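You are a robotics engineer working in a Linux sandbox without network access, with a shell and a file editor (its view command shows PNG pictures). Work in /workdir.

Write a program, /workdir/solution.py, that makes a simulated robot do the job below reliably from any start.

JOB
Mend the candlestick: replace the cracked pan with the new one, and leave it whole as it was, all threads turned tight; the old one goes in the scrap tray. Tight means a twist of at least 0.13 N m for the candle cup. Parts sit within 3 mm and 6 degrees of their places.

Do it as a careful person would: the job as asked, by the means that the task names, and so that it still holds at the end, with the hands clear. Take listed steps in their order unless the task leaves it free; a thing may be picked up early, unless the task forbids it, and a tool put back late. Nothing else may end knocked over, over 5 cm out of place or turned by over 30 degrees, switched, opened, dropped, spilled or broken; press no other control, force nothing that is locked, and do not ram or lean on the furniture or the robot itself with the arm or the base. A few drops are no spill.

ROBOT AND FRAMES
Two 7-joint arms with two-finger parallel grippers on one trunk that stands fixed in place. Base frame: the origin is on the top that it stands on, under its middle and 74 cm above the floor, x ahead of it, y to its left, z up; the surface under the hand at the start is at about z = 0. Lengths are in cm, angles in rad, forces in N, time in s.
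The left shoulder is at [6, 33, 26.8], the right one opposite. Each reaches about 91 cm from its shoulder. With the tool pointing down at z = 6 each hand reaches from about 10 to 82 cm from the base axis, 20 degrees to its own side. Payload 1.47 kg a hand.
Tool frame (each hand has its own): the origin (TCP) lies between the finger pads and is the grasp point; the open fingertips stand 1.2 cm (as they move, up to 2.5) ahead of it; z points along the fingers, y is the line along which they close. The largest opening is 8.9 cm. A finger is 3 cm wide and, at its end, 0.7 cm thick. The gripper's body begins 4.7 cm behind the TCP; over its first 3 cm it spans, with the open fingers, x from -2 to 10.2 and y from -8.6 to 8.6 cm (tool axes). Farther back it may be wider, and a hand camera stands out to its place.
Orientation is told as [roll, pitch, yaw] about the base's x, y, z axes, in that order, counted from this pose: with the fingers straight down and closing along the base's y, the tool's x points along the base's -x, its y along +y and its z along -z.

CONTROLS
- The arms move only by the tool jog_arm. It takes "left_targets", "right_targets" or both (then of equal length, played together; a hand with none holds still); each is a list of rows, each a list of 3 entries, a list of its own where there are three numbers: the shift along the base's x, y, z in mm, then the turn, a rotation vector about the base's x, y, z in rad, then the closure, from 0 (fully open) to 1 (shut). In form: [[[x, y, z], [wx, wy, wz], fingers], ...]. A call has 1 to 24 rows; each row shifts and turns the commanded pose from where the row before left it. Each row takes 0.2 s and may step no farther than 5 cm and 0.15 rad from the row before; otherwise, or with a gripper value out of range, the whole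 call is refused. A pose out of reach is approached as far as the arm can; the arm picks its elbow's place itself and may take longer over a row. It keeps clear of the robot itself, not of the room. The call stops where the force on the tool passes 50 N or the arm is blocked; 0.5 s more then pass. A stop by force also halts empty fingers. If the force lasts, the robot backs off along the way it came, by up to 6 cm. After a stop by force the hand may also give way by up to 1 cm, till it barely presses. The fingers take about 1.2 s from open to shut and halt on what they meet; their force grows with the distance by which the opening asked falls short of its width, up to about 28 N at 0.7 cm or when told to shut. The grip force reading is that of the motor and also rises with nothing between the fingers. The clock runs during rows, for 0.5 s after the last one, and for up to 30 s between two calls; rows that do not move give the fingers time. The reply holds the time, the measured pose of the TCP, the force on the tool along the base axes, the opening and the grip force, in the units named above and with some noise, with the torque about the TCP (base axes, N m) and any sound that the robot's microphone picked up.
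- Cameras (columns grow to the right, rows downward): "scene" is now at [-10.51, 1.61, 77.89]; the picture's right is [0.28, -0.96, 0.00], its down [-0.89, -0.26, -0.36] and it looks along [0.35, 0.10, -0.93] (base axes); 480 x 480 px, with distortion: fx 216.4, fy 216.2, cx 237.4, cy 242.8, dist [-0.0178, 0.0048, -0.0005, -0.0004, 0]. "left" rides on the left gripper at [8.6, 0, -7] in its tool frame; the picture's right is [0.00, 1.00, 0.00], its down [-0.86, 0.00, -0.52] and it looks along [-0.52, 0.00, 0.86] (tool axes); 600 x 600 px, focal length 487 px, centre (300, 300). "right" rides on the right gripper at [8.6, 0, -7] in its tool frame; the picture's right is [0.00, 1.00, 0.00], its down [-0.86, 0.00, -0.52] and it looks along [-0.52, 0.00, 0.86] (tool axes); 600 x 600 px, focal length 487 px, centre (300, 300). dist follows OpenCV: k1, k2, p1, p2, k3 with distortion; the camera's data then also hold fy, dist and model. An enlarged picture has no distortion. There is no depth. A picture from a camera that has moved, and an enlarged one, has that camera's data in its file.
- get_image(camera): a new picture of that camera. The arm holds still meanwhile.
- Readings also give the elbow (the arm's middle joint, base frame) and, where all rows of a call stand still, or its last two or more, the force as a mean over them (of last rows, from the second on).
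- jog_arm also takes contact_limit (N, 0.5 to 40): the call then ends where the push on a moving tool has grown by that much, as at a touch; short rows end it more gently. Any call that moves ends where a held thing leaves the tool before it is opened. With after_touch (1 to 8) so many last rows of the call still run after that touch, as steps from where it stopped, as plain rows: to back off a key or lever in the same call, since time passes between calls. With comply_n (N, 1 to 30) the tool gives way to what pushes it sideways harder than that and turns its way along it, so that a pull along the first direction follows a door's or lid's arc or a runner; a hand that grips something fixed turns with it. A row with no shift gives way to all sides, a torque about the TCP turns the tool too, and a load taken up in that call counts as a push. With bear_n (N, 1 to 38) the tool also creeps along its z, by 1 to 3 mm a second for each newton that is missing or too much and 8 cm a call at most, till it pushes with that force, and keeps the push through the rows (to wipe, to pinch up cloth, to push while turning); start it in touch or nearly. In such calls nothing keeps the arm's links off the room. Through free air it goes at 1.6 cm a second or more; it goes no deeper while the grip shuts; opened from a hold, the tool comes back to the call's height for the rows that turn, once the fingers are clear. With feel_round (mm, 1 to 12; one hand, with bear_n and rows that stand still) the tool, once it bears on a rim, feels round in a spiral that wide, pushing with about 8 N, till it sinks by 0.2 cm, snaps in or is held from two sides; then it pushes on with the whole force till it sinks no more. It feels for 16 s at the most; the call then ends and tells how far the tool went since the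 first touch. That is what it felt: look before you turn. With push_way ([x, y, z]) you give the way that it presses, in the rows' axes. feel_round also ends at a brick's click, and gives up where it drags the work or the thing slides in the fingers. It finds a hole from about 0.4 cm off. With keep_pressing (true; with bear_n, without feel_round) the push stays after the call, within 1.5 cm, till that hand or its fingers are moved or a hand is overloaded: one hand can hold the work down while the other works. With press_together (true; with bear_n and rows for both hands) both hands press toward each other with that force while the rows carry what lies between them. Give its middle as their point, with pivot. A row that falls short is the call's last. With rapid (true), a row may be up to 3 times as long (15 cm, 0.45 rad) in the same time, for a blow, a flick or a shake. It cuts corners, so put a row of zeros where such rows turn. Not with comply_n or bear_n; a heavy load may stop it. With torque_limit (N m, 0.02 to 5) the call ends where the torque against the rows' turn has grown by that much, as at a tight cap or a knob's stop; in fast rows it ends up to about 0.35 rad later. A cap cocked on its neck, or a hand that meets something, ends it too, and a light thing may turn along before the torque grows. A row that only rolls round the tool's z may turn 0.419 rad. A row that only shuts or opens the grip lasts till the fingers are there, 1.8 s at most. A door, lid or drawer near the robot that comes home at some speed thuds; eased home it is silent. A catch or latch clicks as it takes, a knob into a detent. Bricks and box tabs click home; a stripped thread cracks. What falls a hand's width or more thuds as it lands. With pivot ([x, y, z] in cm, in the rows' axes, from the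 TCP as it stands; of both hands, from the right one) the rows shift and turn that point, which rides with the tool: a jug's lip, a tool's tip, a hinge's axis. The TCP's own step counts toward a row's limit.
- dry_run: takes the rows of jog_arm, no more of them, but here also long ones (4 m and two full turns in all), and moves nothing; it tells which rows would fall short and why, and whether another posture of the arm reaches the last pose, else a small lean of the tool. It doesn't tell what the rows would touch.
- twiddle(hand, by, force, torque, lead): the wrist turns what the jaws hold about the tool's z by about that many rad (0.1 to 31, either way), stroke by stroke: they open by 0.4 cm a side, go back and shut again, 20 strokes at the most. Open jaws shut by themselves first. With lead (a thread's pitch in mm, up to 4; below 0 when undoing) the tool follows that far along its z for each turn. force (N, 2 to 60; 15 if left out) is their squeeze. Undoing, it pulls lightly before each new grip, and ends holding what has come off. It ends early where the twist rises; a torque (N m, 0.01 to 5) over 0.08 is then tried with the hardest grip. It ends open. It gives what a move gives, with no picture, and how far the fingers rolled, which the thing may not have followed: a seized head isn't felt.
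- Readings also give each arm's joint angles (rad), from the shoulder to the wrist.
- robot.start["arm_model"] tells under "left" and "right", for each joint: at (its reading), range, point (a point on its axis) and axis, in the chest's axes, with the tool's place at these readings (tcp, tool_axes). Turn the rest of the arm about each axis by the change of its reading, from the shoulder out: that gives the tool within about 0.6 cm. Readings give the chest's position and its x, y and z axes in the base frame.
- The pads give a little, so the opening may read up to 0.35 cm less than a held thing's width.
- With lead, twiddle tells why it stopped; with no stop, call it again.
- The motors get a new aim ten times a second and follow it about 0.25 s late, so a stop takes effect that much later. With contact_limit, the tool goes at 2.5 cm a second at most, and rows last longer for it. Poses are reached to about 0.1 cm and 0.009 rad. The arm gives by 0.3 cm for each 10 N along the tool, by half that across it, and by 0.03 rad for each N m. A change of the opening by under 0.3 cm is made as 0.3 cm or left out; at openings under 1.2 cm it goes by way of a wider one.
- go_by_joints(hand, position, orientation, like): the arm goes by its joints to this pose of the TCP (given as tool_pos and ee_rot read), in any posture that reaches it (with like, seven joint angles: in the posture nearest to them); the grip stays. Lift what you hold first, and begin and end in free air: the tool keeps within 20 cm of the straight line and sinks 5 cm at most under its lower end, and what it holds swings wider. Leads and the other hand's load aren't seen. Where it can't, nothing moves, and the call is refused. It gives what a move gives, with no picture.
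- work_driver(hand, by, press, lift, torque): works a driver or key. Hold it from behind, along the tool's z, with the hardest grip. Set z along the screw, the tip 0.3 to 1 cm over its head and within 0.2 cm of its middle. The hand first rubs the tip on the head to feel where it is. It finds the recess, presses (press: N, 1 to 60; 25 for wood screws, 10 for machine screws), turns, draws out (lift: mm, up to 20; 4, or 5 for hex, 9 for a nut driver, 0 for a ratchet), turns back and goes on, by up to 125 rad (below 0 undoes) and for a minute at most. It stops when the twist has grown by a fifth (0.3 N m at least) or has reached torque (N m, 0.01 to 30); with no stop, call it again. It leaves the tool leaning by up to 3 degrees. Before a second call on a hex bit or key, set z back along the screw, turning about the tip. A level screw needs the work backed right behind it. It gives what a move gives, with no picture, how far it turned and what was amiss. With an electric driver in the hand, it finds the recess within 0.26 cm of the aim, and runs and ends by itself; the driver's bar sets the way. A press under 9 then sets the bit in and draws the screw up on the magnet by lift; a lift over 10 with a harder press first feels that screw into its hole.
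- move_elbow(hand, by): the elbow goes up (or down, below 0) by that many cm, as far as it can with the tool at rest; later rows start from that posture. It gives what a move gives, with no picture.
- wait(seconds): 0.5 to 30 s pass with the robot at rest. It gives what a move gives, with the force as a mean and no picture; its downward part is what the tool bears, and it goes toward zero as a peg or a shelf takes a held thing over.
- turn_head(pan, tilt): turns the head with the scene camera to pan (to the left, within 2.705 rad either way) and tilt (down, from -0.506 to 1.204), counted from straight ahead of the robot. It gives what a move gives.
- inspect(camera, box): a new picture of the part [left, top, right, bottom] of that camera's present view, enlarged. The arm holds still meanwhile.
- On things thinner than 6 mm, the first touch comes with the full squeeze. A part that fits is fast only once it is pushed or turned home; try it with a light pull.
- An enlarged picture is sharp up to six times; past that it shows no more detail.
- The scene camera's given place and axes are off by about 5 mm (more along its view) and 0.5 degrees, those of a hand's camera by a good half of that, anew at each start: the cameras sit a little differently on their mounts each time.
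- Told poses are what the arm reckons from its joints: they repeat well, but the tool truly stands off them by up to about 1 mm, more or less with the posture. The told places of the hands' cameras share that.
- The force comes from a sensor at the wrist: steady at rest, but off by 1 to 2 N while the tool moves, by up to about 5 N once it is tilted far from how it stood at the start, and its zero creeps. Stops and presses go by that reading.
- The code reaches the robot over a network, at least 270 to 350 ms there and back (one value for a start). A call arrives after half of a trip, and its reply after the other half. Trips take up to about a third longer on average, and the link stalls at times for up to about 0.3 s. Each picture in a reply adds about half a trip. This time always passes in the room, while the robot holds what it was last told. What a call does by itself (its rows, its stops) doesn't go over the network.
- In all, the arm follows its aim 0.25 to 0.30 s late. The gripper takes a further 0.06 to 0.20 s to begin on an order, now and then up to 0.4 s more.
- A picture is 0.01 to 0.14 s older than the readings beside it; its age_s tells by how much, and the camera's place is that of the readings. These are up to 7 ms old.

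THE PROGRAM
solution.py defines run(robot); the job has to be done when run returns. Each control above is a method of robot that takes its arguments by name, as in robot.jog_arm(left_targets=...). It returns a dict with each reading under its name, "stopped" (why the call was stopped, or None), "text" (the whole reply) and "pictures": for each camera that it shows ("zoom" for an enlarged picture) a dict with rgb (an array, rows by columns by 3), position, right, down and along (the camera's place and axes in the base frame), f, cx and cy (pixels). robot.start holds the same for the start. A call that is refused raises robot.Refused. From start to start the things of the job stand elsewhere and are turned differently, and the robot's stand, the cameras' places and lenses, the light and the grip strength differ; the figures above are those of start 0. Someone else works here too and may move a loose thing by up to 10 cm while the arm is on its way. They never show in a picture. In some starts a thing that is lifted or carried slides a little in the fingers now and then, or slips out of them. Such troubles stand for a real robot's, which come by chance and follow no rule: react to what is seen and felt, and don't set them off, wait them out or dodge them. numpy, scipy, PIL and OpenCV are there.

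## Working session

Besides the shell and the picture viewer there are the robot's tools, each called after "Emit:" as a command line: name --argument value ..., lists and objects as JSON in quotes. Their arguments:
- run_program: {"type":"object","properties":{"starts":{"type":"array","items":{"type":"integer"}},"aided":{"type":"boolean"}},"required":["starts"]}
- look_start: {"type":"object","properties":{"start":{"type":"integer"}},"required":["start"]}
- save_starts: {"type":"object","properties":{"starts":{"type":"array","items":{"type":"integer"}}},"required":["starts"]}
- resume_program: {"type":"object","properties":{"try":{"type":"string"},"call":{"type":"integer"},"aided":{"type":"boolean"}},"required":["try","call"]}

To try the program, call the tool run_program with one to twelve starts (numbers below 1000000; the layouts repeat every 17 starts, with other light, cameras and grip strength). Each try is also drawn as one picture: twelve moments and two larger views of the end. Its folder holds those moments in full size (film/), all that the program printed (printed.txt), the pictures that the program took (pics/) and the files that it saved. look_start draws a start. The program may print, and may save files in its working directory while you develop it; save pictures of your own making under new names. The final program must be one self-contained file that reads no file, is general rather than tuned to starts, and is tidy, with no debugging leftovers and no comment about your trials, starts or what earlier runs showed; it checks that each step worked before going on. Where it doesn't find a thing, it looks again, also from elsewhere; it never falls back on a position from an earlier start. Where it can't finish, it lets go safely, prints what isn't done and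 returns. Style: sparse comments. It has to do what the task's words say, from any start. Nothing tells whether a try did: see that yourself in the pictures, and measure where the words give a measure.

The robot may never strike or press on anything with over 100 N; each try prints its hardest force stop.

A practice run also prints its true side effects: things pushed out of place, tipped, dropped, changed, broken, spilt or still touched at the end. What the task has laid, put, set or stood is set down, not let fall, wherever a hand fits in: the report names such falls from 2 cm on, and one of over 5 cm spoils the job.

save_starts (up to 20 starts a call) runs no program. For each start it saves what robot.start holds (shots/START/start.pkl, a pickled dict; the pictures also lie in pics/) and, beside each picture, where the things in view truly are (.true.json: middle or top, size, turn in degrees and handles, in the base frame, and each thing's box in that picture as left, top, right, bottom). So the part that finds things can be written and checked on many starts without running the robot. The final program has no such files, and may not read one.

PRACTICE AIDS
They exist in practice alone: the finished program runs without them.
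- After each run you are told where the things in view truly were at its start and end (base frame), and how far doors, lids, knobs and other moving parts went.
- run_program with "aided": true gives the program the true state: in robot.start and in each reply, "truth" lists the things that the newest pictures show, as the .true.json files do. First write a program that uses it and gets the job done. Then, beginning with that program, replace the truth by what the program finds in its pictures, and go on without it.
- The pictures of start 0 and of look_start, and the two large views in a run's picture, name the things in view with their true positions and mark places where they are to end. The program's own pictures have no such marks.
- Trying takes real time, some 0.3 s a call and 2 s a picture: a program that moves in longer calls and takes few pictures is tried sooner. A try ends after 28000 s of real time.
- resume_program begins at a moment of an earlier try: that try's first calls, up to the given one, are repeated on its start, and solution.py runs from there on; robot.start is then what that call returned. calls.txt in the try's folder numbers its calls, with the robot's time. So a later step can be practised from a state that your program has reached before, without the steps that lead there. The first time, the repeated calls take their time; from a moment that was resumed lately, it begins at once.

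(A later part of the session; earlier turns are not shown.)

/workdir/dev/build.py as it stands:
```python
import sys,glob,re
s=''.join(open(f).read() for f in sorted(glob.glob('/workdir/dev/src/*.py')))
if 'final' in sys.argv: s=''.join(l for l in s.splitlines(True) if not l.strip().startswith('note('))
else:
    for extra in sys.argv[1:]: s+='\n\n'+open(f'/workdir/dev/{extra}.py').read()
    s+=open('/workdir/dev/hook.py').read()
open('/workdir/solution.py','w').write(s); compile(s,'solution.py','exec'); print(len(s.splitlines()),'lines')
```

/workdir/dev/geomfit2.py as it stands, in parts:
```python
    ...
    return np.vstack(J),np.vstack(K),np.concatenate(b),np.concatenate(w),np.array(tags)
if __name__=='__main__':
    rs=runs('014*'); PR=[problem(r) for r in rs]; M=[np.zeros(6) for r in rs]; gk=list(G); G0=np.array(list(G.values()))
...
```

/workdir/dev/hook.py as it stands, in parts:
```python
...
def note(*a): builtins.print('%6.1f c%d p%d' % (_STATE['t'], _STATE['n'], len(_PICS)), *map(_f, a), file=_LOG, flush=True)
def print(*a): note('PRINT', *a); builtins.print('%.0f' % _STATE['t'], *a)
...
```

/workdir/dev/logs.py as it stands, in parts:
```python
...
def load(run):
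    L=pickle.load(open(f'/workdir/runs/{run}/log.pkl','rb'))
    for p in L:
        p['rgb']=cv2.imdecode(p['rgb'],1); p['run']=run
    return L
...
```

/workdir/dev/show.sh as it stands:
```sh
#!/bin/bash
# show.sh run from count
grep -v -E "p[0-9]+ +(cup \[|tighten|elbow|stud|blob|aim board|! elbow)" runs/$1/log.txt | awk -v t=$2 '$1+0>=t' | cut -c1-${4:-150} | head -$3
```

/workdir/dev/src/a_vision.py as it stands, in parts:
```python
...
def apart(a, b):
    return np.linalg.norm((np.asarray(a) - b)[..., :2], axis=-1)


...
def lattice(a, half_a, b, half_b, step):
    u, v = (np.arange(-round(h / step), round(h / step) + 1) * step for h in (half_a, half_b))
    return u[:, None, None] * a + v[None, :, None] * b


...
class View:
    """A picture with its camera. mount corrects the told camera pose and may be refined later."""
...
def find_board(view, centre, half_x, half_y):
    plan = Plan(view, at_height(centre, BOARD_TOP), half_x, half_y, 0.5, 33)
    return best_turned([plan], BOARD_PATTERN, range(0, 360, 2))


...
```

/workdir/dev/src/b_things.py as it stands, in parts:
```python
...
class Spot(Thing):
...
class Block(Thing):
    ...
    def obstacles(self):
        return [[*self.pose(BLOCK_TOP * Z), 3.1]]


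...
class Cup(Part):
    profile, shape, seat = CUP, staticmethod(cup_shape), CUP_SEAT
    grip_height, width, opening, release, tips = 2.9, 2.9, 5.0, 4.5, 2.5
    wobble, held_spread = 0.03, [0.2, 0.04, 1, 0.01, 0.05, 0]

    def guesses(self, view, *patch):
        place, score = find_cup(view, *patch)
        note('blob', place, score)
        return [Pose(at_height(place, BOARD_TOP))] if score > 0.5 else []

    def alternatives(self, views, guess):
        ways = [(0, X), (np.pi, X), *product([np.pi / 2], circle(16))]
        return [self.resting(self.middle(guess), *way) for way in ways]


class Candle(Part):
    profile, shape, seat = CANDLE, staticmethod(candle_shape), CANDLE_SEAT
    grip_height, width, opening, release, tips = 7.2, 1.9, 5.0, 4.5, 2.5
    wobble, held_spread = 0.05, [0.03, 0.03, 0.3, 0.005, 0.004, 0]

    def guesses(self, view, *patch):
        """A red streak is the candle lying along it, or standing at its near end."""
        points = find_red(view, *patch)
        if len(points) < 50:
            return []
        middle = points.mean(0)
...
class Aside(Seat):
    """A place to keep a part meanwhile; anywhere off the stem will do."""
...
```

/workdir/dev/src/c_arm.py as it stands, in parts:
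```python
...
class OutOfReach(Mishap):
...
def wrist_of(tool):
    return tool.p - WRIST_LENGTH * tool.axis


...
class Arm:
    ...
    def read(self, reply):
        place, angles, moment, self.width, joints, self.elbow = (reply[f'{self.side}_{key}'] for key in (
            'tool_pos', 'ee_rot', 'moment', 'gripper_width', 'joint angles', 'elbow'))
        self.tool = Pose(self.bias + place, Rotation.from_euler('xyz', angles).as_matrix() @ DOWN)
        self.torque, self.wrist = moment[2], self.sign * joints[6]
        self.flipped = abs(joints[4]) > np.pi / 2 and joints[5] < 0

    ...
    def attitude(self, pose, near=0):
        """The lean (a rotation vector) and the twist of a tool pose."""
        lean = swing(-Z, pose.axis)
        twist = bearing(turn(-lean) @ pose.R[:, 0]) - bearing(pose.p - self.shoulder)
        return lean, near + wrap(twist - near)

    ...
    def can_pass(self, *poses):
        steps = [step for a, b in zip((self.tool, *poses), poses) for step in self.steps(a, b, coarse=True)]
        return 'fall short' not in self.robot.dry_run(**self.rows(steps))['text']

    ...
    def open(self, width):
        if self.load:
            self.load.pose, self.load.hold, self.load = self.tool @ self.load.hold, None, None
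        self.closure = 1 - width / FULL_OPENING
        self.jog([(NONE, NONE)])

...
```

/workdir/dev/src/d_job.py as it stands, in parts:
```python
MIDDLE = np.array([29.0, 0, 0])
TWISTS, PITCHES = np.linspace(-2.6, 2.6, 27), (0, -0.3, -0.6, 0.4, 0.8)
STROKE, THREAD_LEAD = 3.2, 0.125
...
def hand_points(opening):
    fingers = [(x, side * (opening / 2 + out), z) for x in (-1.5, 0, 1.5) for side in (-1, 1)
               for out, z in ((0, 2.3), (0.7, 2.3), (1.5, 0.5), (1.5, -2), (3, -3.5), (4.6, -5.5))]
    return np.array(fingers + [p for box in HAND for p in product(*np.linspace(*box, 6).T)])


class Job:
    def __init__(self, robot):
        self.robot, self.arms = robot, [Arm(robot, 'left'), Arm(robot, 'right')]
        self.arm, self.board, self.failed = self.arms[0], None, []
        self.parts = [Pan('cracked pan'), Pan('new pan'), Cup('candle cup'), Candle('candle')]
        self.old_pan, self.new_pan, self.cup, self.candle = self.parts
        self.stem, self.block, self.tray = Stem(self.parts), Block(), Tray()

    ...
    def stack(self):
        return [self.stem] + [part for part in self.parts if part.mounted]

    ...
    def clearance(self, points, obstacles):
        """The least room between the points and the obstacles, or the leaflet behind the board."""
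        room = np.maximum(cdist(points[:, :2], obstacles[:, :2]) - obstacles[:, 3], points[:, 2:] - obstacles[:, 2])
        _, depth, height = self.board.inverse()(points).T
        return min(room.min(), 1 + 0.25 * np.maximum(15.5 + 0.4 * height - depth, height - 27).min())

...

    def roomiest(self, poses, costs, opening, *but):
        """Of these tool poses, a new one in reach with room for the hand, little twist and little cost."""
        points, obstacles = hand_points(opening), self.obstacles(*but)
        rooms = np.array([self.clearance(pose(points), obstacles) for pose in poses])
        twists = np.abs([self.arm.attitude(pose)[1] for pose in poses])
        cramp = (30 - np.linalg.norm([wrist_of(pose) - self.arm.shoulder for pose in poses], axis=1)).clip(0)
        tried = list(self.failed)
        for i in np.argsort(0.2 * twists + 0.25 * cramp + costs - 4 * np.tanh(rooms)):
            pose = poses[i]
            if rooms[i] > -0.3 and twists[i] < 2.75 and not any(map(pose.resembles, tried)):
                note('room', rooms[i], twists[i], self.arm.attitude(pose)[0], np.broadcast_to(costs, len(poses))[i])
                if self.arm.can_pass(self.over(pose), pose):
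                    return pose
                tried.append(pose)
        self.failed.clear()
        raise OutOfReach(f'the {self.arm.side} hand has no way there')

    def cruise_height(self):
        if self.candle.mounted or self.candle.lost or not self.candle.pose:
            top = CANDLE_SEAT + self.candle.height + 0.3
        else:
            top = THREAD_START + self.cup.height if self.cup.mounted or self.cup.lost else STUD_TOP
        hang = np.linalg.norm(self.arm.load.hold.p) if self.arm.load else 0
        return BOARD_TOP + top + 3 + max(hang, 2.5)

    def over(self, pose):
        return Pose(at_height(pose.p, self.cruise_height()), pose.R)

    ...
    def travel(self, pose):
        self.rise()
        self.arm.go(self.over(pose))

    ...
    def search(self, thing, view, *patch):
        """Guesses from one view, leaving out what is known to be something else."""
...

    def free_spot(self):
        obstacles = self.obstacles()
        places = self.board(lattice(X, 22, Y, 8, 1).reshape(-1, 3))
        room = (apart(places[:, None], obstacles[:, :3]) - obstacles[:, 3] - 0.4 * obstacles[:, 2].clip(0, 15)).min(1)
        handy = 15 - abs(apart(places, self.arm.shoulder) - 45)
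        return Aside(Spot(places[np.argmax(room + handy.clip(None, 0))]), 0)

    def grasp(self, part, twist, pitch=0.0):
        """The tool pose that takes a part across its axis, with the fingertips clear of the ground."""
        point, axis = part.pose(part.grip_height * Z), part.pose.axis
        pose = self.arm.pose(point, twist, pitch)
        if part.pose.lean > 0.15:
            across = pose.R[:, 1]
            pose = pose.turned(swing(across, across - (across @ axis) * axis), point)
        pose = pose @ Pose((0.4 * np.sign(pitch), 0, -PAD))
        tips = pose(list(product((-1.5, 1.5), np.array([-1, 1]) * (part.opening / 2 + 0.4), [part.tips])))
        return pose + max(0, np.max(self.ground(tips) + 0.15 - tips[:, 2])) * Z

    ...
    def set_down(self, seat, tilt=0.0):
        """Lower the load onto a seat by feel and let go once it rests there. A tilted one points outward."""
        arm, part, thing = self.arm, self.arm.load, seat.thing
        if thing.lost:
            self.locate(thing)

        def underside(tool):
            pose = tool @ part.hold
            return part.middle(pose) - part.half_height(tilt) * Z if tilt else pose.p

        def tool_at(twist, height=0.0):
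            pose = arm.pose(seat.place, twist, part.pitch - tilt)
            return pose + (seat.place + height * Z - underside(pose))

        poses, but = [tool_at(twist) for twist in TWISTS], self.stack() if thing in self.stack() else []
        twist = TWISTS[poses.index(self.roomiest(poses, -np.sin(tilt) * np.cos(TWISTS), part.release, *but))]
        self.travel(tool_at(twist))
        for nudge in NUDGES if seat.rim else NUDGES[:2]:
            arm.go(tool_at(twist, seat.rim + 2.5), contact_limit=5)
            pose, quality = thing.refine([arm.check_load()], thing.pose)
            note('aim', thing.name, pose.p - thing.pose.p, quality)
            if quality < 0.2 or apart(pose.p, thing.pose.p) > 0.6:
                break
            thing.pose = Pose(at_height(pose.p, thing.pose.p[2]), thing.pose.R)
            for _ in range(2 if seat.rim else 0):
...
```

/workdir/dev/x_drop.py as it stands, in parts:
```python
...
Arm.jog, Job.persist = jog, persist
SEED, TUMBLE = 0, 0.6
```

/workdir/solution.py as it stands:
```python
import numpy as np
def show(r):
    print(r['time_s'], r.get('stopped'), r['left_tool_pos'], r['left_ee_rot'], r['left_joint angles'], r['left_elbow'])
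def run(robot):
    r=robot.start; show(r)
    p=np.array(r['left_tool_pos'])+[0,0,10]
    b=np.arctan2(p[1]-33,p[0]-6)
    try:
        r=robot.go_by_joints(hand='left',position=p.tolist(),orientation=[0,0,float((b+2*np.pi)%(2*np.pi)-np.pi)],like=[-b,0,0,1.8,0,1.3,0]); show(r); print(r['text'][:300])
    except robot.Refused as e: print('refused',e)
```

```bash
cd /workdir && python - <<'E'
import json
for n in range(17):
    T={}
    for c in 'left','right','scene':
        for t in json.load(open(f'shots/{n}/pics/000_{c}.true.json'))['things']:
            if 'centre' in t: T[t['name']]=t
    miss=[k for k in ('candlestick project board','candlestick stem','scrap tray','new pan') if k not in T]
    if miss: print(n,miss)
E
python - <<'E'
p='/workdir/dev/t_plan.py'; s=open(p).read()
s=s.replace("for n in range(17) for s in","for n in GOOD for s in").replace("if __name__=='__main__':","""def ok(n):
    try: make(n,'candle'); return True
    except KeyError: return False
if __name__=='__main__':
    GOOD=list(filter(ok,range(17)))""")
open(p,'w').write(s)
E
time python dev/t_plan.py 8 candle cup pan 2>&1 | tail -70
```

```text
2 ['candlestick project board']
5 ['scrap tray']
6 ['scrap tray']
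7 ['scrap tray']
8 ['candlestick project board']
9 ['scrap tray']
10 ['candlestick project board']
13 ['scrap tray']
15 ['scrap tray']
16 ['scrap tray']
candle [(1, 30), (2, 13), (99, 13)]
0 candle 2 at [27.42 27.2   0.9 ] ax [-0.26 -0.96  0.  ]
 no way
 no way
 no way
 no way
 no way
1 candle 2 at [25.39  7.45  0.9 ] ax [ 0.45 -0.89  0.  ]
 left pitch 1.57
  tilt 1.57 -> [22.2  14.99  1.88] [ 0.67 -0.74  0.  ]
 left pitch 1.57
  tilt 1.57 -> [22.2  14.99  1.88] [ 0.67 -0.74 -0.  ]
 left pitch 1.57
1 candle 4 at [ 34.33 -23.06   0.9 ] ax [ 0.53 -0.85  0.  ]
 left pitch 1.57
  tilt 1.57 -> [22.2  14.99  1.88] [ 0.67 -0.74  0.  ]
 left pitch 1.57
  tilt 1.57 -> [22.2  14.99  1.88] [ 0.67 -0.74 -0.  ]
 left pitch 1.57
3 candle 0 at [34.72 -2.1   0.9 ] ax [-0.3   0.95  0.  ]
 left pitch -2.17
  tilt -1.57 -> [37.31 -4.99  1.88] [ 0.09 -1.   -0.  ]
 left pitch 1.57
  tilt 1.57 -> [35.38 -5.49  1.88] [ 0.42 -0.91  0.  ]
 left pitch 1.57
cup [(1, 12), (2, 26), (3, 4), (99, 14)]
0 cup 3 at [25.27 18.78  0.9 ] ax [0.75 0.66 0.  ]
 right pitch -1.57
  tilt -1.57 -> [32.73 10.39  2.42] [0.9  0.44 0.  ]
 left pitch -1.57
  tilt -1.57 -> [32.52 11.59  2.43] [ 0.99 -0.1  -0.  ]
 left pitch -1.57
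1 cup 2 at [25.39  7.45  0.9 ] ax [ 0.45 -0.89  0.  ]
 left pitch 1.57
  tilt 1.57 -> [23.65 11.41  2.42] [ 0.63 -0.77  0.  ]
 left pitch 1.57
  tilt 1.57 -> [23.65 11.41  2.42] [ 0.63 -0.77  0.  ]
 left pitch 1.57
1 cup 7 at [34.81  6.41  0.9 ] ax [ 0.39 -0.92 -0.  ]
 no way
 no way
 no way
 no way
 no way
3 cup 0 at [34.72 -2.1   0.9 ] ax [-0.3   0.95  0.  ]
 left pitch -1.87
  tilt -1.57 -> [35.78 -9.95  2.43] [ 0.92 -0.39  0.  ]
 left pitch -1.57
  tilt -1.57 -> [35.78 -9.95  2.42] [ 0.92 -0.39  0.  ]
 left pitch -1.57
pan [(1, 49), (2, 7)]
real	0m29.314s
user	0m54.482s
sys	0m0.340s
```

```bash
cd /workdir && python - <<'E'
p='dev/t_plan.py'; s=open(p).read()
s=s.replace("""            if 'centre' in t: T[t['name']]=t
""","""            if 'centre' in t: T[t['name']]=t
            elif 'top' in t: T.setdefault(t['name'],dict(t,centre=t['top']))
""")
s=s.replace("J.board=P('candlestick project board');","J.board=P('candlestick project board') if 'candlestick project board' in T else board(n,r);")
s=s.replace("def make(n,stage):","""B={}
def board(n,r):
    if n not in B: B[n]=S.find_board(S.View(r.start['pictures']['scene'],np.zeros(6)),S.MIDDLE,14,18)[0]
    return B[n]
def make(n,stage):""")
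s=s.replace("for r in bad[:4]: print('\\n'.join(r[2][:6]))","print(' no way at first',sum(r[2][1]==' no way' and r[0]==99 and len(set(r[2][1:]))==1 for r in res),'loaded',sum(' no way (loaded)' in r[2] for r in res))\n        for r in [r for r in bad if len(set(r[2][1:]))>1][:2]: print('\\n'.join(r[2][:8]))")
open(p,'w').write(s)

p='dev/src/d_job.py'; s=open(p).read()
old=s[s.index("    def roomiest("):s.index("    def cruise_height")]
new='''    def rate(self, poses, opening, *but):
        """For each tool pose, the room that the hand has, and a cost that grows as hand or arm gets cramped."""
        points, obstacles = hand_points(opening), self.obstacles(*but)
        rooms = np.array([self.clearance(pose(points), obstacles) for pose in poses])
        spans = np.linalg.norm([wrist_of(pose) - self.arm.shoulder for pose in poses], axis=1)
        return rooms, 0.25 * (30 - spans).clip(0) + 0.5 * (spans - FARTHEST + 3).clip(0) - 4 * np.tanh(rooms)

    def roomiest(self, poses, costs, opening, *but):
        """Of these tool poses, a new one in reach with room for the hand, little twist and little cost."""
        rooms, cramp = self.rate(poses, opening, *but)
        twists = np.abs([self.arm.attitude(pose)[1] for pose in poses])
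        tried = list(self.failed)
        for i in np.argsort(0.2 * twists + cramp + costs):
            pose = poses[i]
            if rooms[i] > -0.3 and twists[i] < 2.75 and not any(map(pose.resembles, tried)):
                note('room', rooms[i], twists[i], self.arm.attitude(pose)[0], np.broadcast_to(costs, len(poses))[i])
                if self.arm.can_pass(self.over(pose), pose):
                    return pose
                tried.append(pose)
        self.failed.clear()
        raise OutOfReach(f'the {self.arm.side} hand has no way there')

'''
s=s.replace(old,new)
old=s[s.index("        poses, but = [tool_at(twist)"):s.index("        self.travel(tool_at(twist))")]
new='''        poses, costs = [tool_at(twist) for twist in TWISTS], 0
        if tilt:
            slants = [arm.pose(pose.p, twist, -0.6 if tilt > 0 else 0.8) for pose, twist in zip(poses, TWISTS)]
            costs = self.rate(slants, part.opening)[1]
        but = self.stack() if thing in self.stack() else []
        twist = TWISTS[poses.index(self.roomiest(poses, costs, part.release, *but))]
'''
s=s.replace(old,new)
s=s.replace('"""Lower the load onto a seat by feel and let go once it rests there. A tilted one points outward."""','''"""Lower the load onto a seat by feel and let go once it rests there.

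        A tilted one is laid so that there is room to take it again from over its top."""''')
open(p,'w').write(s)
E
time python dev/t_plan.py 8 candle cup 2>&1 | tail -70
```

```text
candle [(1, 58), (2, 75), (99, 3)]
 no way at first 3 loaded 0
cup [(1, 26), (2, 98), (3, 9), (99, 3)]
 no way at first 3 loaded 0
real	0m34.161s
user	1m3.653s
sys	0m0.277s
```

```bash
cd /workdir && python - <<'E'
import sys; sys.path[:0]=['dev']
import pickle,t_plan as t,numpy as np
S=t.S
for st in 'candle','cup':
    for r in pickle.load(open(f'/tmp/bad_{st}.pkl','rb')):
        n=int(r[2][0].split()[0]); J=t.make(n,st); print(r[2][0],'| stem',J.stem.pose.p,'tray',J.tray.pose.p,'peg',J.board(S.PEG_ON_BOARD),'block',J.block.pose.p)
for a in [(0,'cup',0),(0,'cup',1),(3,'cup',1),(4,'cup',2),(4,'cup',3),(4,'candle',2),(4,'candle',3),(5,'candle',1)]:
    print(' |'.join(x.split('->')[0] for x in t.trial(a)[2]))
E
```

```text
0 candle 2 at [27.42 27.2   0.9 ] ax [-0.26 -0.96  0.  ] | stem [20.4  3.6  0.9] tray [ 22.4 -12.4   0.9] peg [20.78 15.6   0.9 ] block [32.95 25.39  0.9 ]
10 candle 6 at [36.13 -0.35  0.9 ] ax [0.85 0.53 0.  ] | stem [33.8  6.1  0.9] tray [ 27.1 -15.5   0.9] peg [26.21 12.39  0.9 ] block [38.88 21.53  0.9 ]
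11 candle 6 at [34.29 18.71  0.9 ] ax [-0.11 -0.99  0.  ] | stem [26.7  1.9  0.9] tray [ 24.8 -19.3   0.9] peg [25.88  8.77  0.9 ] block [38.86 17.46  0.9 ]
1 cup 7 at [34.81  6.41  0.9 ] ax [ 0.39 -0.92 -0.  ] | stem [36.2 -4.1  0.9] tray [ 19.3 -12.6   0.9] peg [26.41  0.59  0.9 ] block [39.08  9.73  0.9 ]
8 cup 6 at [18.11 -7.4   0.9 ] ax [0.27 0.96 0.  ] | stem [25.1 -8.6  0.9] tray [ 21.7 -22.    0.9] peg [21.71  6.89  0.9 ] block [34.38 16.03  0.9 ]
11 cup 7 at [31.24  9.96  0.9 ] ax [0.68 0.73 0.  ] | stem [26.7  1.9  0.9] tray [ 24.8 -19.3   0.9] peg [25.88  8.77  0.9 ] block [38.86 17.46  0.9 ]
0 cup 0 at [23.65 21.86  0.9 ] ax [-0.96 -0.28  0.  ] | right pitch 1.57 |  tilt 1.57  | left pitch -1.57 |  tilt -1.57  | left pitch -0.77 |  tilt 0.00  | left pitch 0.00
0 cup 1 at [38.14  9.11  0.9 ] ax [-0. -0. -1.] | left pitch -2.34 |  tilt -1.57  | left pitch -0.77 |  tilt 0.00  | left pitch 0.00
3 cup 1 at [26.26 -6.44  0.9 ] ax [-0.97 -0.25  0.  ] | left pitch -0.77 |  tilt 0.00  | left pitch 0.00
4 cup 2 at [34.28 10.25  0.9 ] ax [-0.45 -0.89  0.  ] | left pitch 1.97 |  tilt 1.57  | left pitch -0.77 |  tilt 0.00  | left pitch 0.00
4 cup 3 at [26.83  1.46  0.9 ] ax [ 0.35 -0.94  0.  ] | left pitch 1.97 |  tilt 1.57  | left pitch -0.77 |  tilt 0.00  | left pitch 0.00
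4 candle 2 at [34.28 10.25  0.9 ] ax [-0.45 -0.89  0.  ] | left pitch 1.97 |  tilt 1.57  | left pitch -0.77 |  tilt 0.00  | left pitch 0.00
4 candle 3 at [26.83  1.46  0.9 ] ax [ 0.35 -0.94  0.  ] | left pitch 1.97 |  tilt 1.57  | left pitch -0.77 |  tilt 0.00  | left pitch 0.00
5 candle 1 at [34.34 20.79  0.9 ] ax [-1.   -0.09  0.  ] | left pitch -1.57 |  tilt -1.57  | left pitch -0.77 |  tilt 0.00  | left pitch 0.00
```

```bash
cd /workdir && python - <<'E'
p='dev/src/b_things.py'; s=open(p).read()
s=s.replace("        return [[*self.pose(BLOCK_TOP * Z), 3.1]]","        return [[*self.pose((x, y, BLOCK_TOP)), 1.3] for x, y in product((-1.1, 1.1), repeat=2)]")
s=s.replace("7.2, 1.9, 5.0, 4.5, 2.5","7.2, 1.9, 4.0, 3.6, 2.5")
s=s.replace("2.9, 2.9, 5.0, 4.5, 2.5","2.9, 2.9, 4.8, 4.5, 2.5")
open(p,'w').write(s)
p='dev/src/d_job.py'; s=open(p).read()
s=s.replace("(0, -0.3, -0.6, 0.4, 0.8)","(0, -0.3, -0.47, -0.6, 0.4, 0.8)")
open(p,'w').write(s)
E
time python dev/t_plan.py 24 candle cup pan 2>&1 | tail -70
```

```text
candle [(1, 227), (2, 176), (99, 5)]
 no way at first 5 loaded 0
cup [(1, 109), (2, 279), (3, 17), (99, 3)]
 no way at first 3 loaded 0
pan [(1, 335), (2, 73)]
 no way at first 0 loaded 3
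real	2m33.090s
user	5m0.254s
sys	0m0.647s
```

```bash
cd /workdir && python - <<'E'
import glob,re,collections,numpy as np
D=collections.defaultdict(list)
for f in glob.glob('runs/0[12][0-9]*/log.txt'):
    if int(f[5:8])<17: continue
    for l in open(f):
        m=re.search(r'p\d+ (examine|held|cup|reach|aim) ?([a-z ]*)\[(.*?)\] (\S+)(?: (\S+))?',l)
        if m:
            k=m[1]+' '+m[2]; q=m[4] if m[1] in('reach','aim') else m[5]
            try: D[k].append(float(q))
            except: pass
for k,v in sorted(D.items()):
    print('%-26s'%k,len(v),np.histogram(v,[-1,.1,.2,.25,.3,.35,.4,.45,.5,.6,2])[0])
E
```

```text
aim board                  185 [  0   0   0   0   0   0   0   0   0 185]
aim candle cup             48 [ 0  0  0  0  0  2 16 17 13  0]
aim candlestick            62 [ 0  0  0  0  0  0  0  1  0 61]
aim scrap tray             28 [ 0  0  0  0  0  0  0  0  0 28]
aim wooden block           26 [ 0  0  0  0  0  0  0  0  0 26]
cup                        491 [  1   0   0   0   0   0   0   7  42 441]
examine candle             190 [  1   0   0   0   0   0   0   1  12 176]
examine candle cup         303 [ 11  13  18  10   2   0   0   6  63 180]
examine candlestick        133 [  0   0   0   0   0   0   0   0  13 120]
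examine cracked pan        173 [46 48  2  0  0  0  0  1  5 71]
examine new pan            94 [ 8 11  0  0  0  0  0  0  1 74]
examine scrap tray         97 [26  0  0  1  5  4  1  1 32 27]
examine wooden block       34 [ 0  0  0  0  0  0  0  0 13 21]
held candle                165 [ 0  0  1  0  0  2  5 10 66 81]
held candle cup            158 [  0   0   0   0   0   2   1   5  31 119]
held cracked pan           93 [ 0  0  0  0  0  0  0  0  2 91]
held new pan               86 [ 1  0  0  0  0  0  0  0  0 85]
reach candle               234 [  0   1   0   0   0   0   1   4  40 188]
reach candle cup           359 [  2   0   0   0   0   0   1   3  57 296]
reach cracked pan          54 [ 0  1  0  0  0  0  0  0  3 50]
reach new pan              85 [ 0  0  0  0  0  0  0  0  3 82]
```

```bash
cd /workdir && grep -E -A2 "examine candle cup \[[^]]*\] [0-9.]+ 0\.3[0-9]" runs/0[12]*/log.txt | cut -c1-150; grep -E "held candle cup \[[^]]*\] \S+ 0\.[34][0-9]" runs/0[12]*/log.txt | cut -c1-150; grep -E "examine scrap tray \[[^]]*\] \S+ 0\.[23][0-9]" runs/02[2-5]*/log.txt | cut -c1-150
```

```text
runs/017_start106/log.txt: 246.4 c153 p53 examine candle cup [37.61  1.25 13.72] 0.684 0.334 [-0.1  -0.01 -0.78]
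runs/017_start106/log.txt- 252.5 c157 p54 reach candle cup [ 0.05  0.08 -0.15] 0.790 [-0.03 -0.05  0.09]
runs/017_start106/log.txt- 257.2 c161 p56 cup [ 0.02 -0.04 12.63] 0.283 0.733 0.000
--
runs/024_start104/log.txt: 542.6 c358 p148 examine candle cup [ 47.   -12.35   1.21] 91.481 0.300 [1.98 0.45 0.31]
runs/024_start104/log.txt- 542.6 c358 p148 STEP scrap_old_pan
runs/024_start104/log.txt- 551.3 c364 p151 examine scrap tray [ 25.2 -23.6   0.9] 0.000 0.554 [-0.2  0.6  0. ]
runs/017_start106/log.txt: 509.0 c321 p114 held candle cup [-0.08 -0.02  4.14] 0.447 0.483 2.880
runs/024_start103/log.txt: 483.9 c304 p101 held candle cup [-0.07  0.02  4.23] -3.567 0.465 2.960
runs/024_start105/log.txt: 563.4 c364 p120 held candle cup [-0.37 -0.01  4.32] 1.131 0.440 2.920
runs/024_start108/log.txt: 677.1 c422 p138 held candle cup [-0.05  0.01  4.03] -0.232 0.487 2.890
runs/024_start108/log.txt: 681.9 c427 p139 held candle cup [-0.07  0.02  4.07] -0.562 0.489 2.890
runs/025_start103/log.txt: 553.5 c340 p108 held candle cup [-0.04  0.01  4.28] -4.706 0.393 2.920
runs/025_start107/log.txt: 682.9 c411 p132 held candle cup [-0.08 -0.    3.97] -0.235 0.487 2.930
runs/025_start110/log.txt: 504.4 c320 p100 held candle cup [0.81 0.03 3.62] -3.323 0.372 2.870
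```

```bash
cd /workdir && python - <<'E'
p='dev/src/d_job.py'; s=open(p).read()
old=s[s.index("    def free_spot("):s.index("    def grasp(")]
new='''    def free_spot(self):
        """A handy place on the board, far from everything and from places that took nothing."""
        obstacles = np.vstack([self.obstacles()] + [[*spot.pose.p, 3] for spot in self.spots if spot.lost])
        places = self.board(lattice(X, 22, Y, 8, 1).reshape(-1, 3))
        room = (apart(places[:, None], obstacles[:, :3]) - obstacles[:, 3] - 0.4 * obstacles[:, 2].clip(0, 15)).min(1)
        handy = 15 - abs(apart(places, self.arm.shoulder) - 45)
        self.spots.append(Spot(places[np.argmax(room + handy.clip(None, 0))]))
        return Aside(self.spots[-1], 0)

'''
s=s.replace(old,new)
s=s.replace("self.arm, self.board, self.failed = self.arms[0], None, []","self.arm, self.board, self.failed, self.spots = self.arms[0], None, [], []")
open(p,'w').write(s)
E
sed -i 's/^SEED, TUMBLE = 0, 0.6/SEED, TUMBLE = 1, 0.6/' dev/x_drop.py; python dev/build.py x_drop
```

```text
1396 lines
```

Emit:
run_program --starts '[105,110,113,114,115,116,117,118]'

```text
start 105: the program ran to its end; ended at 2476 s after 1622 calls; force stops 0; side effects: cs cracked was dropped, not set down; picture: runs/027_start105/film.png
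truly, at the start (base frame, cm): candlestick stem middle [26.1, 0.7, 7.6], turned -90.0 degrees; new pan middle [24.9, 20.3, 1.6], turned -100.0 degrees; red candle middle [26.1, 0.7, 21.0], turned -90.0 degrees; candle cup middle [26.1, 0.7, 15.3], turned -90.0 degrees; cracked pan middle [26.1, 0.7, 13.4], turned -90.0 degrees; scrap tray top [23.7, -21.5, 1.3], turned -100.0 degrees; scrap tray middle [23.7, -21.5, 2.2], turned -100.0 degrees; candlestick project board middle [30.8, -4.5, 1.5], turned -100.0 degrees
truly, at the end (base frame, cm): candlestick stem middle [26.1, 0.7, 7.6], turned -89.0 degrees; new pan middle [24.9, 20.3, 1.6], turned -100.0 degrees; red candle middle [46.5, 26.3, 0.9], turned -143.0 degrees; candle cup middle [38.7, -11.3, 3.1], turned 21.0 degrees; cracked pan middle [42.2, -48.1, 0.7], turned 60.0 degrees; scrap tray top [23.7, -21.5, 1.3], turned -100.0 degrees; candlestick project board middle [30.8, -4.5, 1.5], turned -100.0 degrees; scrap tray middle [23.7, -21.5, 2.2], turned -100.0 degrees; candlestick leaflet middle [61.5, -3.0, 13.3], turned -91.0 degrees
95 The candle slipped out of the fingers.
306 The cracked pan slipped out of the fingers.
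504 The cracked pan is not to be seen.
709 The cracked pan is not to be seen.
903 The cracked pan is not to be seen.
1081 The cracked pan is not to be seen.
1288 The cracked pan is not to be seen.
1494 The cracked pan is not to be seen.
1699 The cracked pan is not to be seen.
1899 The cracked pan is not to be seen.
2085 The cracked pan is not to be seen.
2290 The cracked pan is not to be seen.
2469 The cracked pan is not to be seen.
2469 Not done: scrap old pan, fit new pan, screw cup on, put candle in

start 110: the program ran to its end; ended at 916 s after 575 calls; force stops 0; side effects: cs cracked was dropped, not set down; picture: runs/027_start110/film.png
truly, at the start (base frame, cm): candlestick stem middle [25.1, -8.6, 7.6], turned -94.0 degrees; new pan middle [25.9, 18.8, 1.6], turned -17.0 degrees; red candle middle [25.1, -8.6, 21.0], turned -94.0 degrees; candle cup middle [25.1, -8.6, 15.3], turned -94.0 degrees; cracked pan middle [25.1, -8.6, 13.4], turned -94.0 degrees; scrap tray top [21.7, -22.0, 1.3], turned -93.0 degrees; candlestick leaflet middle [56.7, -1.8, 13.3], turned -89.0 degrees; candlestick project board middle [26.7, -4.2, 1.5], turned -93.0 degrees; scrap tray middle [21.7, -22.0, 2.2], turned -93.0 degrees
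truly, at the end (base frame, cm): candlestick stem middle [25.1, -8.7, 7.6], turned -95.0 degrees; new pan middle [25.2, -8.7, 13.4], turned 83.0 degrees; red candle middle [25.1, -8.7, 21.0], turned 116.0 degrees; candle cup middle [25.1, -8.7, 15.3], turned 100.0 degrees; cracked pan middle [22.8, -19.2, 2.0], turned -19.0 degrees; scrap tray top [21.7, -22.0, 1.3], turned -93.0 degrees; candlestick project board middle [26.7, -4.3, 1.5], turned -93.0 degrees; scrap tray middle [21.7, -22.0, 2.2], turned -93.0 degrees
304 The cracked pan slipped out of the fingers.
353 The new pan slipped out of the fingers.
483 The candle cup slipped out of the fingers.
757 The candle slipped out of the fingers.
788 The hand met something on its way.
914 The candlestick is mended.

start 113: the program ran to its end; ended at 935 s after 549 calls; force stops 0; side effects: none; picture: runs/027_start113/film.png
truly, at the start (base frame, cm): candlestick stem middle [26.7, 1.9, 7.6], turned -116.0 degrees; new pan middle [31.3, 14.1, 1.6], turned 124.0 degrees; red candle middle [26.7, 1.9, 21.0], turned -116.0 degrees; candle cup middle [26.7, 1.9, 15.3], turned -116.0 degrees; cracked pan middle [26.7, 1.9, 13.4], turned -116.0 degrees; scrap tray top [24.8, -19.3, 1.3], turned -96.0 degrees; mirror leaflet middle [62.9, -7.0, 81.3], turned -90.0 degrees; candlestick leaflet middle [59.6, -7.5, 13.3], turned -88.0 degrees; scrap tray middle [24.8, -19.3, 2.2], turned -96.0 degrees; candlestick project board middle [30.8, -1.8, 1.5], turned -96.0 degrees
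truly, at the end (base frame, cm): candlestick stem middle [26.5, 1.8, 7.6], turned -120.0 degrees; new pan middle [26.4, 1.7, 13.4], turned -52.0 degrees; red candle middle [26.5, 1.8, 21.0], turned -117.0 degrees; candle cup middle [26.5, 1.8, 15.3], turned -131.0 degrees; cracked pan middle [24.7, -19.2, 2.0], turned -73.0 degrees; scrap tray top [24.8, -19.3, 1.3], turned -96.0 degrees; candlestick project board middle [30.8, -1.9, 1.5], turned -96.0 degrees; scrap tray middle [24.8, -19.3, 2.2], turned -96.0 degrees
252 The candle cup slipped out of the fingers.
394 The new pan slipped out of the fingers.
533 The candle cup slipped out of the fingers.
932 The candlestick is mended.

start 114: the program ran to its end; ended at 1070 s after 615 calls; force stops 0; side effects: none; picture: runs/027_start114/film.png
truly, at the start (base frame, cm): candlestick stem middle [24.6, -3.7, 7.6], turned -112.0 degrees; new pan middle [30.5, 20.2, 1.6], turned -150.0 degrees; red candle middle [24.6, -3.7, 21.0], turned -112.0 degrees; candle cup middle [24.6, -3.7, 15.3], turned -112.0 degrees; cracked pan middle [24.6, -3.7, 13.4], turned -112.0 degrees; scrap tray top [24.7, -20.9, 1.3], turned -97.0 degrees; scrap tray middle [24.7, -20.9, 2.2], turned -97.0 degrees; candlestick leaflet middle [60.0, -0.8, 13.3], turned -86.0 degrees; candlestick project board middle [30.8, -3.5, 1.5], turned -97.0 degrees
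truly, at the end (base frame, cm): candlestick stem middle [24.7, -3.7, 7.6], turned -113.0 degrees; new pan middle [24.7, -3.6, 13.4], turned 173.0 degrees; red candle middle [33.8, 12.3, 1.8], turned -7.0 degrees; candle cup middle [24.7, -3.7, 15.3], turned 116.0 degrees; cracked pan middle [24.7, -20.9, 2.0], turned -108.0 degrees; scrap tray top [24.7, -20.9, 1.3], turned -97.0 degrees; candlestick project board middle [30.8, -3.6, 1.5], turned -97.0 degrees; candlestick leaflet middle [60.0, -0.8, 13.3], turned -86.0 degrees
94 The candle slipped out of the fingers.
229 The candle cup slipped out of the fingers.
730 The candle slipped out of the fingers.
766 The hand met something on its way.
792 The hand met something on its way.
823 The hand met something on its way.
852 The hand met something on its way.
889 The fingers missed the candle.
918 The hand met something on its way.
950 The hand met something on its way.
979 The hand met something on its way.
1012 The hand met something on its way.
1040 The hand met something on its way.
1067 The hand met something on its way.
1067 Not done: put candle in

start 115: the program ran to its end; ended at 1282 s after 783 calls; force stops 0; side effects: none; picture: runs/027_start115/film.png
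truly, at the start (base frame, cm): candlestick stem middle [37.2, 5.3, 7.6], turned -100.0 degrees; new pan middle [18.2, 2.9, 1.5], turned 102.0 degrees; red candle middle [37.2, 5.3, 21.0], turned -100.0 degrees; candle cup middle [37.2, 5.3, 15.3], turned -100.0 degrees; cracked pan middle [37.2, 5.3, 13.4], turned -100.0 degrees; scrap tray top [26.1, -11.9, 1.3], turned -151.0 degrees; candlestick leaflet middle [58.8, -8.0, 13.3], turned -84.0 degrees; scrap tray middle [26.1, -11.9, 2.2], turned -151.0 degrees; candlestick project board middle [31.3, -4.3, 1.5], turned -92.0 degrees; mirror leaflet middle [62.9, 3.0, 81.3], turned -90.0 degrees
truly, at the end (base frame, cm): candlestick stem middle [37.2, 5.3, 7.6], turned -101.0 degrees; new pan middle [37.2, 5.3, 13.4], turned 73.0 degrees; red candle middle [37.2, 5.3, 21.0], turned -118.0 degrees; candle cup middle [37.2, 5.3, 15.3], turned -176.0 degrees; cracked pan middle [26.1, -11.9, 2.0], turned -50.0 degrees; scrap tray top [26.1, -11.9, 1.3], turned -151.0 degrees; candlestick leaflet middle [59.0, -8.0, 13.3], turned -85.0 degrees; candlestick project board middle [31.3, -4.3, 1.5], turned -92.0 degrees; mirror leaflet middle [62.9, 3.0, 81.3], turned -90.0 degrees; scrap tray middle [26.1, -11.9, 2.2], turned -151.0 degrees
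90 The candle slipped out of the fingers.
302 The cracked pan slipped out of the fingers.
430 The new pan does not come free.
472 The new pan slipped out of the fingers.
572 The candle cup slipped out of the fingers.
624 The hand met something on its way.
647 The hand met something on its way.
1016 The candle slipped out of the fingers.
1047 The hand met something on its way.
1057 The left hand has no way there.
1091 The hand met something on its way.
1280 The candlestick is mended.

start 116: the program ran to its end; ended at 1605 s after 1077 calls; force stops 0; side effects: cs cracked was dropped, not set down; picture: runs/027_start116/film.png
truly, at the start (base frame, cm): candlestick stem middle [32.9, 4.4, 7.6], turned -67.0 degrees; new pan middle [24.2, 23.7, 1.6], turned -31.0 degrees; red candle middle [32.9, 4.4, 21.0], turned -67.0 degrees; candle cup middle [32.9, 4.4, 15.3], turned -67.0 degrees; cracked pan middle [32.9, 4.4, 13.4], turned -67.0 degrees; scrap tray top [25.4, -17.0, 1.3], turned -97.0 degrees; scrap tray middle [25.4, -17.0, 2.2], turned -97.0 degrees; candlestick project board middle [31.7, 0.3, 1.5], turned -97.0 degrees; candlestick leaflet middle [62.0, 2.4, 13.3], turned -90.0 degrees
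truly, at the end (base frame, cm): candlestick stem middle [32.9, 4.3, 7.6], turned -67.0 degrees; new pan middle [32.8, 4.4, 13.4], turned 39.0 degrees; red candle middle [33.9, 19.3, 1.8], turned 2.0 degrees; candle cup middle [35.5, -0.1, 3.1], turned 100.0 degrees; cracked pan middle [26.4, -14.2, 2.0], turned -38.0 degrees; scrap tray top [25.4, -17.0, 1.3], turned -97.0 degrees; candlestick project board middle [31.7, 0.3, 1.5], turned -97.0 degrees; scrap tray middle [25.4, -17.0, 2.2], turned -97.0 degrees; candlestick leaflet middle [62.0, 2.4, 13.3], turned -90.0 degrees
90 The candle slipped out of the fingers.
234 The candle cup slipped out of the fingers.
315 The cracked pan slipped out of the fingers.
478 The candle cup has moved.
526 The candle cup has moved.
567 The candle cup has moved.
595 The candle cup has moved.
662 The candle cup slipped out of the fingers.
824 The candle cup is not to be seen.
877 The hand met something on its way.
1026 The candle cup is not to be seen.
1171 The candle cup is not to be seen.
1316 The candle cup is not to be seen.
1458 The candle cup is not to be seen.
1600 The candle cup is not to be seen.
1600 Not done: screw cup on, put candle in

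start 117: the program ran to its end; ended at 1021 s after 595 calls; force stops 0; side effects: none; picture: runs/027_start117/film.png
truly, at the start (base frame, cm): candlestick stem middle [33.0, 9.6, 7.6], turned -156.0 degrees; new pan middle [20.1, 15.6, 1.6], turned -55.0 degrees; red candle middle [33.0, 9.6, 21.0], turned -156.0 degrees; candle cup middle [33.0, 9.6, 15.3], turned -156.0 degrees; cracked pan middle [33.0, 9.6, 13.4], turned -156.0 degrees; scrap tray top [23.8, -12.1, 1.3], turned -99.0 degrees; candlestick project board middle [30.6, 5.1, 1.5], turned -99.0 degrees
truly, at the end (base frame, cm): candlestick stem middle [32.8, 9.5, 7.6], turned -161.0 degrees; new pan middle [32.9, 9.5, 13.4], turned -10.0 degrees; red candle middle [32.8, 9.5, 21.0], turned -76.0 degrees; candle cup middle [32.8, 9.5, 15.3], turned 164.0 degrees; cracked pan middle [23.6, -12.1, 2.0], turned -126.0 degrees; scrap tray top [23.8, -12.1, 1.3], turned -99.0 degrees; candlestick project board middle [30.6, 5.1, 1.5], turned -99.0 degrees; candlestick leaflet middle [60.5, 4.9, 13.3], turned -91.0 degrees
89 The candle slipped out of the fingers.
432 The candle cup slipped out of the fingers.
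557 The candle cup slipped out of the fingers.
1017 The candlestick is mended.

start 118: the program ran to its end; ended at 949 s after 574 calls; force stops 0; side effects: cs cracked was dropped, not set down; picture: runs/027_start118/film.png
truly, at the start (base frame, cm): candlestick stem middle [31.8, -7.6, 7.6], turned -46.0 degrees; new pan middle [19.7, 11.0, 1.6], turned -56.0 degrees; red candle middle [31.8, -7.6, 21.0], turned -46.0 degrees; candle cup middle [31.8, -7.6, 15.3], turned -46.0 degrees; cracked pan middle [31.8, -7.6, 13.4], turned -46.0 degrees; scrap tray top [26.5, -30.6, 1.3], turned -93.0 degrees; candlestick project board middle [31.4, -12.8, 1.5], turned -93.0 degrees; candlestick leaflet middle [60.3, -15.9, 13.3], turned -93.0 degrees
truly, at the end (base frame, cm): candlestick stem middle [31.5, -7.8, 7.6], turned -51.0 degrees; new pan middle [31.5, -7.7, 13.4], turned -56.0 degrees; red candle middle [31.5, -7.7, 21.0], turned -48.0 degrees; candle cup middle [31.5, -7.8, 15.3], turned 151.0 degrees; cracked pan middle [26.1, -32.2, 2.0], turned 20.0 degrees; scrap tray top [26.4, -30.6, 1.3], turned -93.0 degrees; candlestick project board middle [31.3, -12.8, 1.5], turned -93.0 degrees; scrap tray middle [26.4, -30.6, 2.2], turned -93.0 degrees; candlestick leaflet middle [60.3, -15.9, 13.3], turned -93.0 degrees
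238 The candle cup slipped out of the fingers.
323 The cracked pan slipped out of the fingers.
433 The candle cup slipped out of the fingers.
528 The candle cup slipped out of the fingers.
575 The hand met something on its way.
924 The candle slipped out of the fingers.
947 The candlestick is mended.
```

```bash
cd /workdir && dev/show.sh 027_start114 725 42 170; echo; dev/show.sh 027_start116 440 60 150
```

```text
 725.8 c434 p123 room 2.346 0.962 [ 0.77 -0.11  0.  ] 0
 728.2 c436 p123   ! (heard: thud)
 728.2 c436 p123 DROP candle [35.08  8.23 29.02]
 729.9 c437 p123 PRINT The candle slipped out of the fingers.
 737.6 c444 p126 examine candle [33.13  6.64  1.78] 90.329 0.833 [-1.93 -1.61  0.88]
 744.7 c450 p129 examine candle [33.15  6.61  1.83] 90.237 0.855 [ 0.02 -0.03  0.04]
 744.7 c450 p129 holds candle [  8.43  10.16 -13.33] 90.237
 744.7 c450 p129 room -0.048 1.969 [-0.46  0.09  0.  ] 4.794
 763.5 c456 p130 reach candle [0.01 0.24 0.21] 0.646 [ 0.02  0.05 -0.08]
 765.7 c457 p130 PRINT The hand met something on its way.
 774.4 c464 p133 examine candle [33.13  6.62  1.84] 90.223 0.826 [-0.02  0.01  0.01]
 774.4 c464 p133 holds candle [  8.41  10.17 -13.32] 90.223
 774.4 c464 p133 room 0.775 0.568 [ 1.61  0.17 -0.  ] 7.925
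 792.0 c470 p133 PRINT The hand met something on its way.
 803.7 c478 p136 examine candle [33.13  6.62  1.84] 90.312 0.792 [-0.   -0.    0.01]
 803.7 c478 p136 holds candle [  8.41  10.17 -13.31] 90.312
 803.7 c478 p136 room -0.269 1.195 [-0.77  0.13  0.  ] 4.140
 820.7 c486 p137 reach candle [-0.04 -0.15 -0.39] 0.778 [0.09 0.08 0.05]
 823.1 c487 p137 PRINT The hand met something on its way.
 833.2 c495 p140 examine candle [33.12  6.6   1.83] 90.059 0.789 [-0.01 -0.02 -0.01]
 833.2 c495 p140 holds candle [  8.4   10.15 -13.33] 90.059
 833.2 c495 p140 room 0.004 1.174 [-0.39  0.08  0.  ] 6.877
 850.2 c501 p141 reach candle [-0.01 -0.02 -0.13] 0.785 [ 0.01 -0.    0.05]
 852.3 c502 p141 PRINT The hand met something on its way.
 861.2 c509 p144 examine candle [33.13  6.61  1.82] 90.112 0.808 [ 0.02  0.01 -0.01]
 861.2 c509 p144 holds candle [  8.41  10.16 -13.34] 90.112
 861.2 c509 p144 room 1.644 1.070 [-0.02 -0.95  0.  ] 9.221
 882.1 c518 p145 reach candle [-0.3  -0.11  0.46] 0.563 [ 0.   -0.05  0.01]
 884.3 c520 p146 reach candle [-0.05 -0.17  0.34] 0.469 [0.05 0.02 0.06]
 889.1 c523 p146 PRINT The fingers missed the candle.
 901.7 c533 p149 examine candle [32.76  6.69  1.81] 90.176 0.832 [-0.37  0.08 -0.01]
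 901.7 c533 p149 holds candle [  8.04  10.24 -13.35] 90.176
 901.7 c533 p149 room 0.215 1.445 [ 1.18  0.38 -0.  ] 9.167
 915.8 c539 p150 reach candle [-0.05 -0.28  0.04] 0.264 [-0.11  0.05 -0.08]
 917.7 c540 p150 PRINT The hand met something on its way.
 927.1 c547 p153 examine candle [32.78  6.65  1.78] 89.688 0.755 [ 0.02 -0.04 -0.03]
 927.1 c547 p153 holds candle [  8.06  10.2  -13.38] 89.688
 927.1 c547 p153 room 1.620 0.712 [-1.53  0.04  0.  ] 2.372
 949.7 c556 p153 PRINT The hand met something on its way.
 961.1 c564 p156 examine candle [32.77  6.68  1.84] 90.326 0.805 [-0.01  0.04  0.06]
 961.1 c564 p156 holds candle [  8.05  10.24 -13.32] 90.326
 961.1 c564 p156 room 0.508 0.945 [ 1.49  0.09 -0.  ] 10.095

 447.6 c298 p98 examine candle cup [35.87 -2.9   2.28] 82.361 0.283 [ 0.28 -0.71  1.38]
 456.0 c304 p101 examine candle cup [35.76 -2.98  1.65] 93.442 0.306 [-0.08 -1.29  0.75]
 456.0 c304 p101 holds candle cup [  2.96  -7.4  -11.95] 93.442
 456.0 c304 p101 room 0.015 2.395 [ 1.    0.31 -0.  ] 9.110
 475.9 c310 p102 reach candle cup [-0.07  0.11  0.36] 0.204 [ 0.02  0.01 -0.03]
 478.4 c312 p103 reach candle cup [-0.1  -0.14  0.04] 0.135 [-0.01  0.03  0.02]
 478.4 c312 p103 PRINT The candle cup has moved.
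 489.2 c319 p106 examine candle cup [35.89 -2.98  2.44] 85.177 0.261 [0.13 0.01 0.8 ]
 504.0 c331 p112 examine candle cup [35.74 -2.9   1.53] 93.081 0.299 [ 0.48 -0.42  0.63]
 512.5 c337 p115 examine candle cup [35.91 -2.92  2.56] 89.358 0.318 [ 0.15 -0.43  1.66]
 512.5 c337 p115 holds candle cup [  3.11  -7.33 -11.04] 89.358
 512.5 c337 p115 room 0.622 0.279 [ 0.42  0.17 -0.  ] 6.629
 526.5 c342 p116 reach candle cup [-0.38  0.6  -0.97] 0.289 [-0.01 -0.02 -0.1 ]
 526.5 c342 p116 PRINT The candle cup has moved.
 536.9 c349 p119 examine candle cup [35.88 -2.9   2.43] 89.728 0.287 [-0.03  0.02 -0.13]
 551.6 c361 p125 examine candle cup [35.97 -2.92  2.74] 93.502 0.301 [ 0.06 -1.25  1.84]
 551.6 c361 p125 holds candle cup [  3.16  -7.33 -10.86] 93.502
 551.6 c361 p125 room 0.777 0.393 [ 0.64  0.49 -0.  ] 8.023
 567.2 c367 p126 reach candle cup [-0.36  0.6  -0.45] 0.156 [ 0.01  0.05 -0.04]
 567.2 c367 p126 PRINT The candle cup has moved.
 578.0 c374 p129 examine candle cup [35.95 -2.87  2.76] 94.104 0.306 [-0.02  0.04  0.02]
 578.0 c374 p129 holds candle cup [  3.14  -7.29 -10.84] 94.104
 578.0 c374 p129 room 0.507 0.160 [ 0.78  0.17 -0.  ] 8.065
 594.7 c381 p130 reach candle cup [-0.15  0.18 -0.25] 0.172 [-0.03  0.03  0.11]
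 594.7 c381 p130 PRINT The candle cup has moved.
 605.5 c388 p133 examine candle cup [35.95 -2.89  2.88] 96.186 0.289 [ 0.   -0.02  0.12]
 620.2 c400 p139 examine candle cup [35.93 -2.87  2.02] 82.574 0.288 [ 0.23 -1.    1.12]
 628.7 c406 p142 examine candle cup [35.93 -2.92  2.81] 92.853 0.289 [ 0.23 -0.55  1.91]
 637.1 c412 p145 examine candle cup [35.84 -2.87  2.25] 84.902 0.322 [ 0.64 -0.25  1.35]
 637.1 c412 p145 holds candle cup [  3.04  -7.29 -11.35] 84.902
 637.1 c412 p145 room 0.650 0.301 [ 0.35 -0.17  0.  ] 9.251
 651.1 c417 p146 reach candle cup [-0.25  0.54 -0.86] 0.435 [ 0.02  0.06 -0.03]
 653.5 c419 p147 reach candle cup [-0.12  0.48 -0.68] 0.243 [-0.03 -0.06  0.02]
 662.0 c423 p147   ! stop stopped in row 5 (left hand): the held thing left the tool; the commanded pose is now the measured one
 662.0 c423 p147 PRINT The candle cup slipped out of the fingers.
 671.8 c430 p150 examine candle cup [32.63  0.11  1.59] 87.140 0.235 [-1.73  0.36  0.69]
 680.7 c436 p153 examine candlestick [32.9   4.49  0.9 ] 0.000 0.634 [ 0.1   0.08 -0.  ]
 687.2 c442 p156 examine candle cup [32.6   4.78  1.85] 87.667 0.240 [ -0.3    0.28 -11.25]
 702.2 c454 p162 examine candle cup [32.46  0.    2.27] 95.525 0.246 [-3.9   0.51  1.37]
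 710.8 c460 p165 examine candle cup [32.48  0.03  2.  ] 92.585 0.209 [-3.88  1.28  1.1 ]
 719.3 c466 p168 examine candle cup [32.57  0.07  1.76] 88.858 0.212 [-3.54  1.07  0.86]
 742.4 c479 p172 examine candle cup [32.57  0.09  1.76] 88.106 0.226 [-3.43  0.84  0.86]
 759.2 c491 p178 examine candle cup [32.5   0.02  2.02] 91.423 0.253 [-3.    0.27  1.12]
 767.7 c497 p181 examine candle cup [32.55  0.07  1.77] 88.804 0.223 [-3.7   1.32  0.87]
 776.4 c503 p184 examine candle cup [32.55  0.12  1.6 ] 88.375 0.224 [-3.2   1.37  0.7 ]
 796.0 c516 p190 examine candle cup [33.15  4.93  1.26] 100.406 0.222 [-2.1  -4.57  0.36]
 815.5 c529 p196 examine candle cup [32.58  0.05  1.77] 89.550 0.225 [-3.42  1.8   0.87]
 823.9 c535 p199 examine candle cup [35.89 -0.54  0.73] 2.236 0.196 [ 0.14  0.96 -0.17]
 823.9 c535 p199 PRINT The candle cup is not to be seen.
 832.4 c541 p202 examine candle cup [32.61  0.09  1.72] 87.213 0.231 [-1.76  0.34  0.82]
 841.1 c547 p205 examine candlestick [32.89  4.5   0.9 ] 0.000 0.618 [-0.01  0.01 -0.  ]
 847.6 c553 p208 examine candle cup [33.24  3.33  1.03] 91.061 0.233 [  0.35  -1.17 -12.07]
 862.7 c565 p214 examine candle cup [36.74 -1.52  1.65] 84.532 0.301 [ 0.38 -1.02  0.75]
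 862.7 c565 p214 holds candle cup [  3.85  -6.02 -11.95] 84.532
 862.7 c565 p214 room -0.239 0.043 [ 0.5   0.24 -0.  ] 8.385
 876.7 c570 p214 PRINT The hand met something on its way.
 886.8 c577 p217 examine candle cup [36.71 -1.51  1.71] 86.185 0.259 [-0.03  0.01  0.07]
 901.8 c589 p223 examine candle cup [32.46  0.03  2.1 ] 92.679 0.215 [-3.79  0.55  1.2 ]
 910.7 c595 p226 examine candle cup [32.51  0.04  1.69] 89.245 0.221 [-3.99  1.31  0.79]
 919.3 c601 p229 examine candle cup [32.55  0.06  1.66] 87.910 0.220 [-3.44  1.33  0.76]
```

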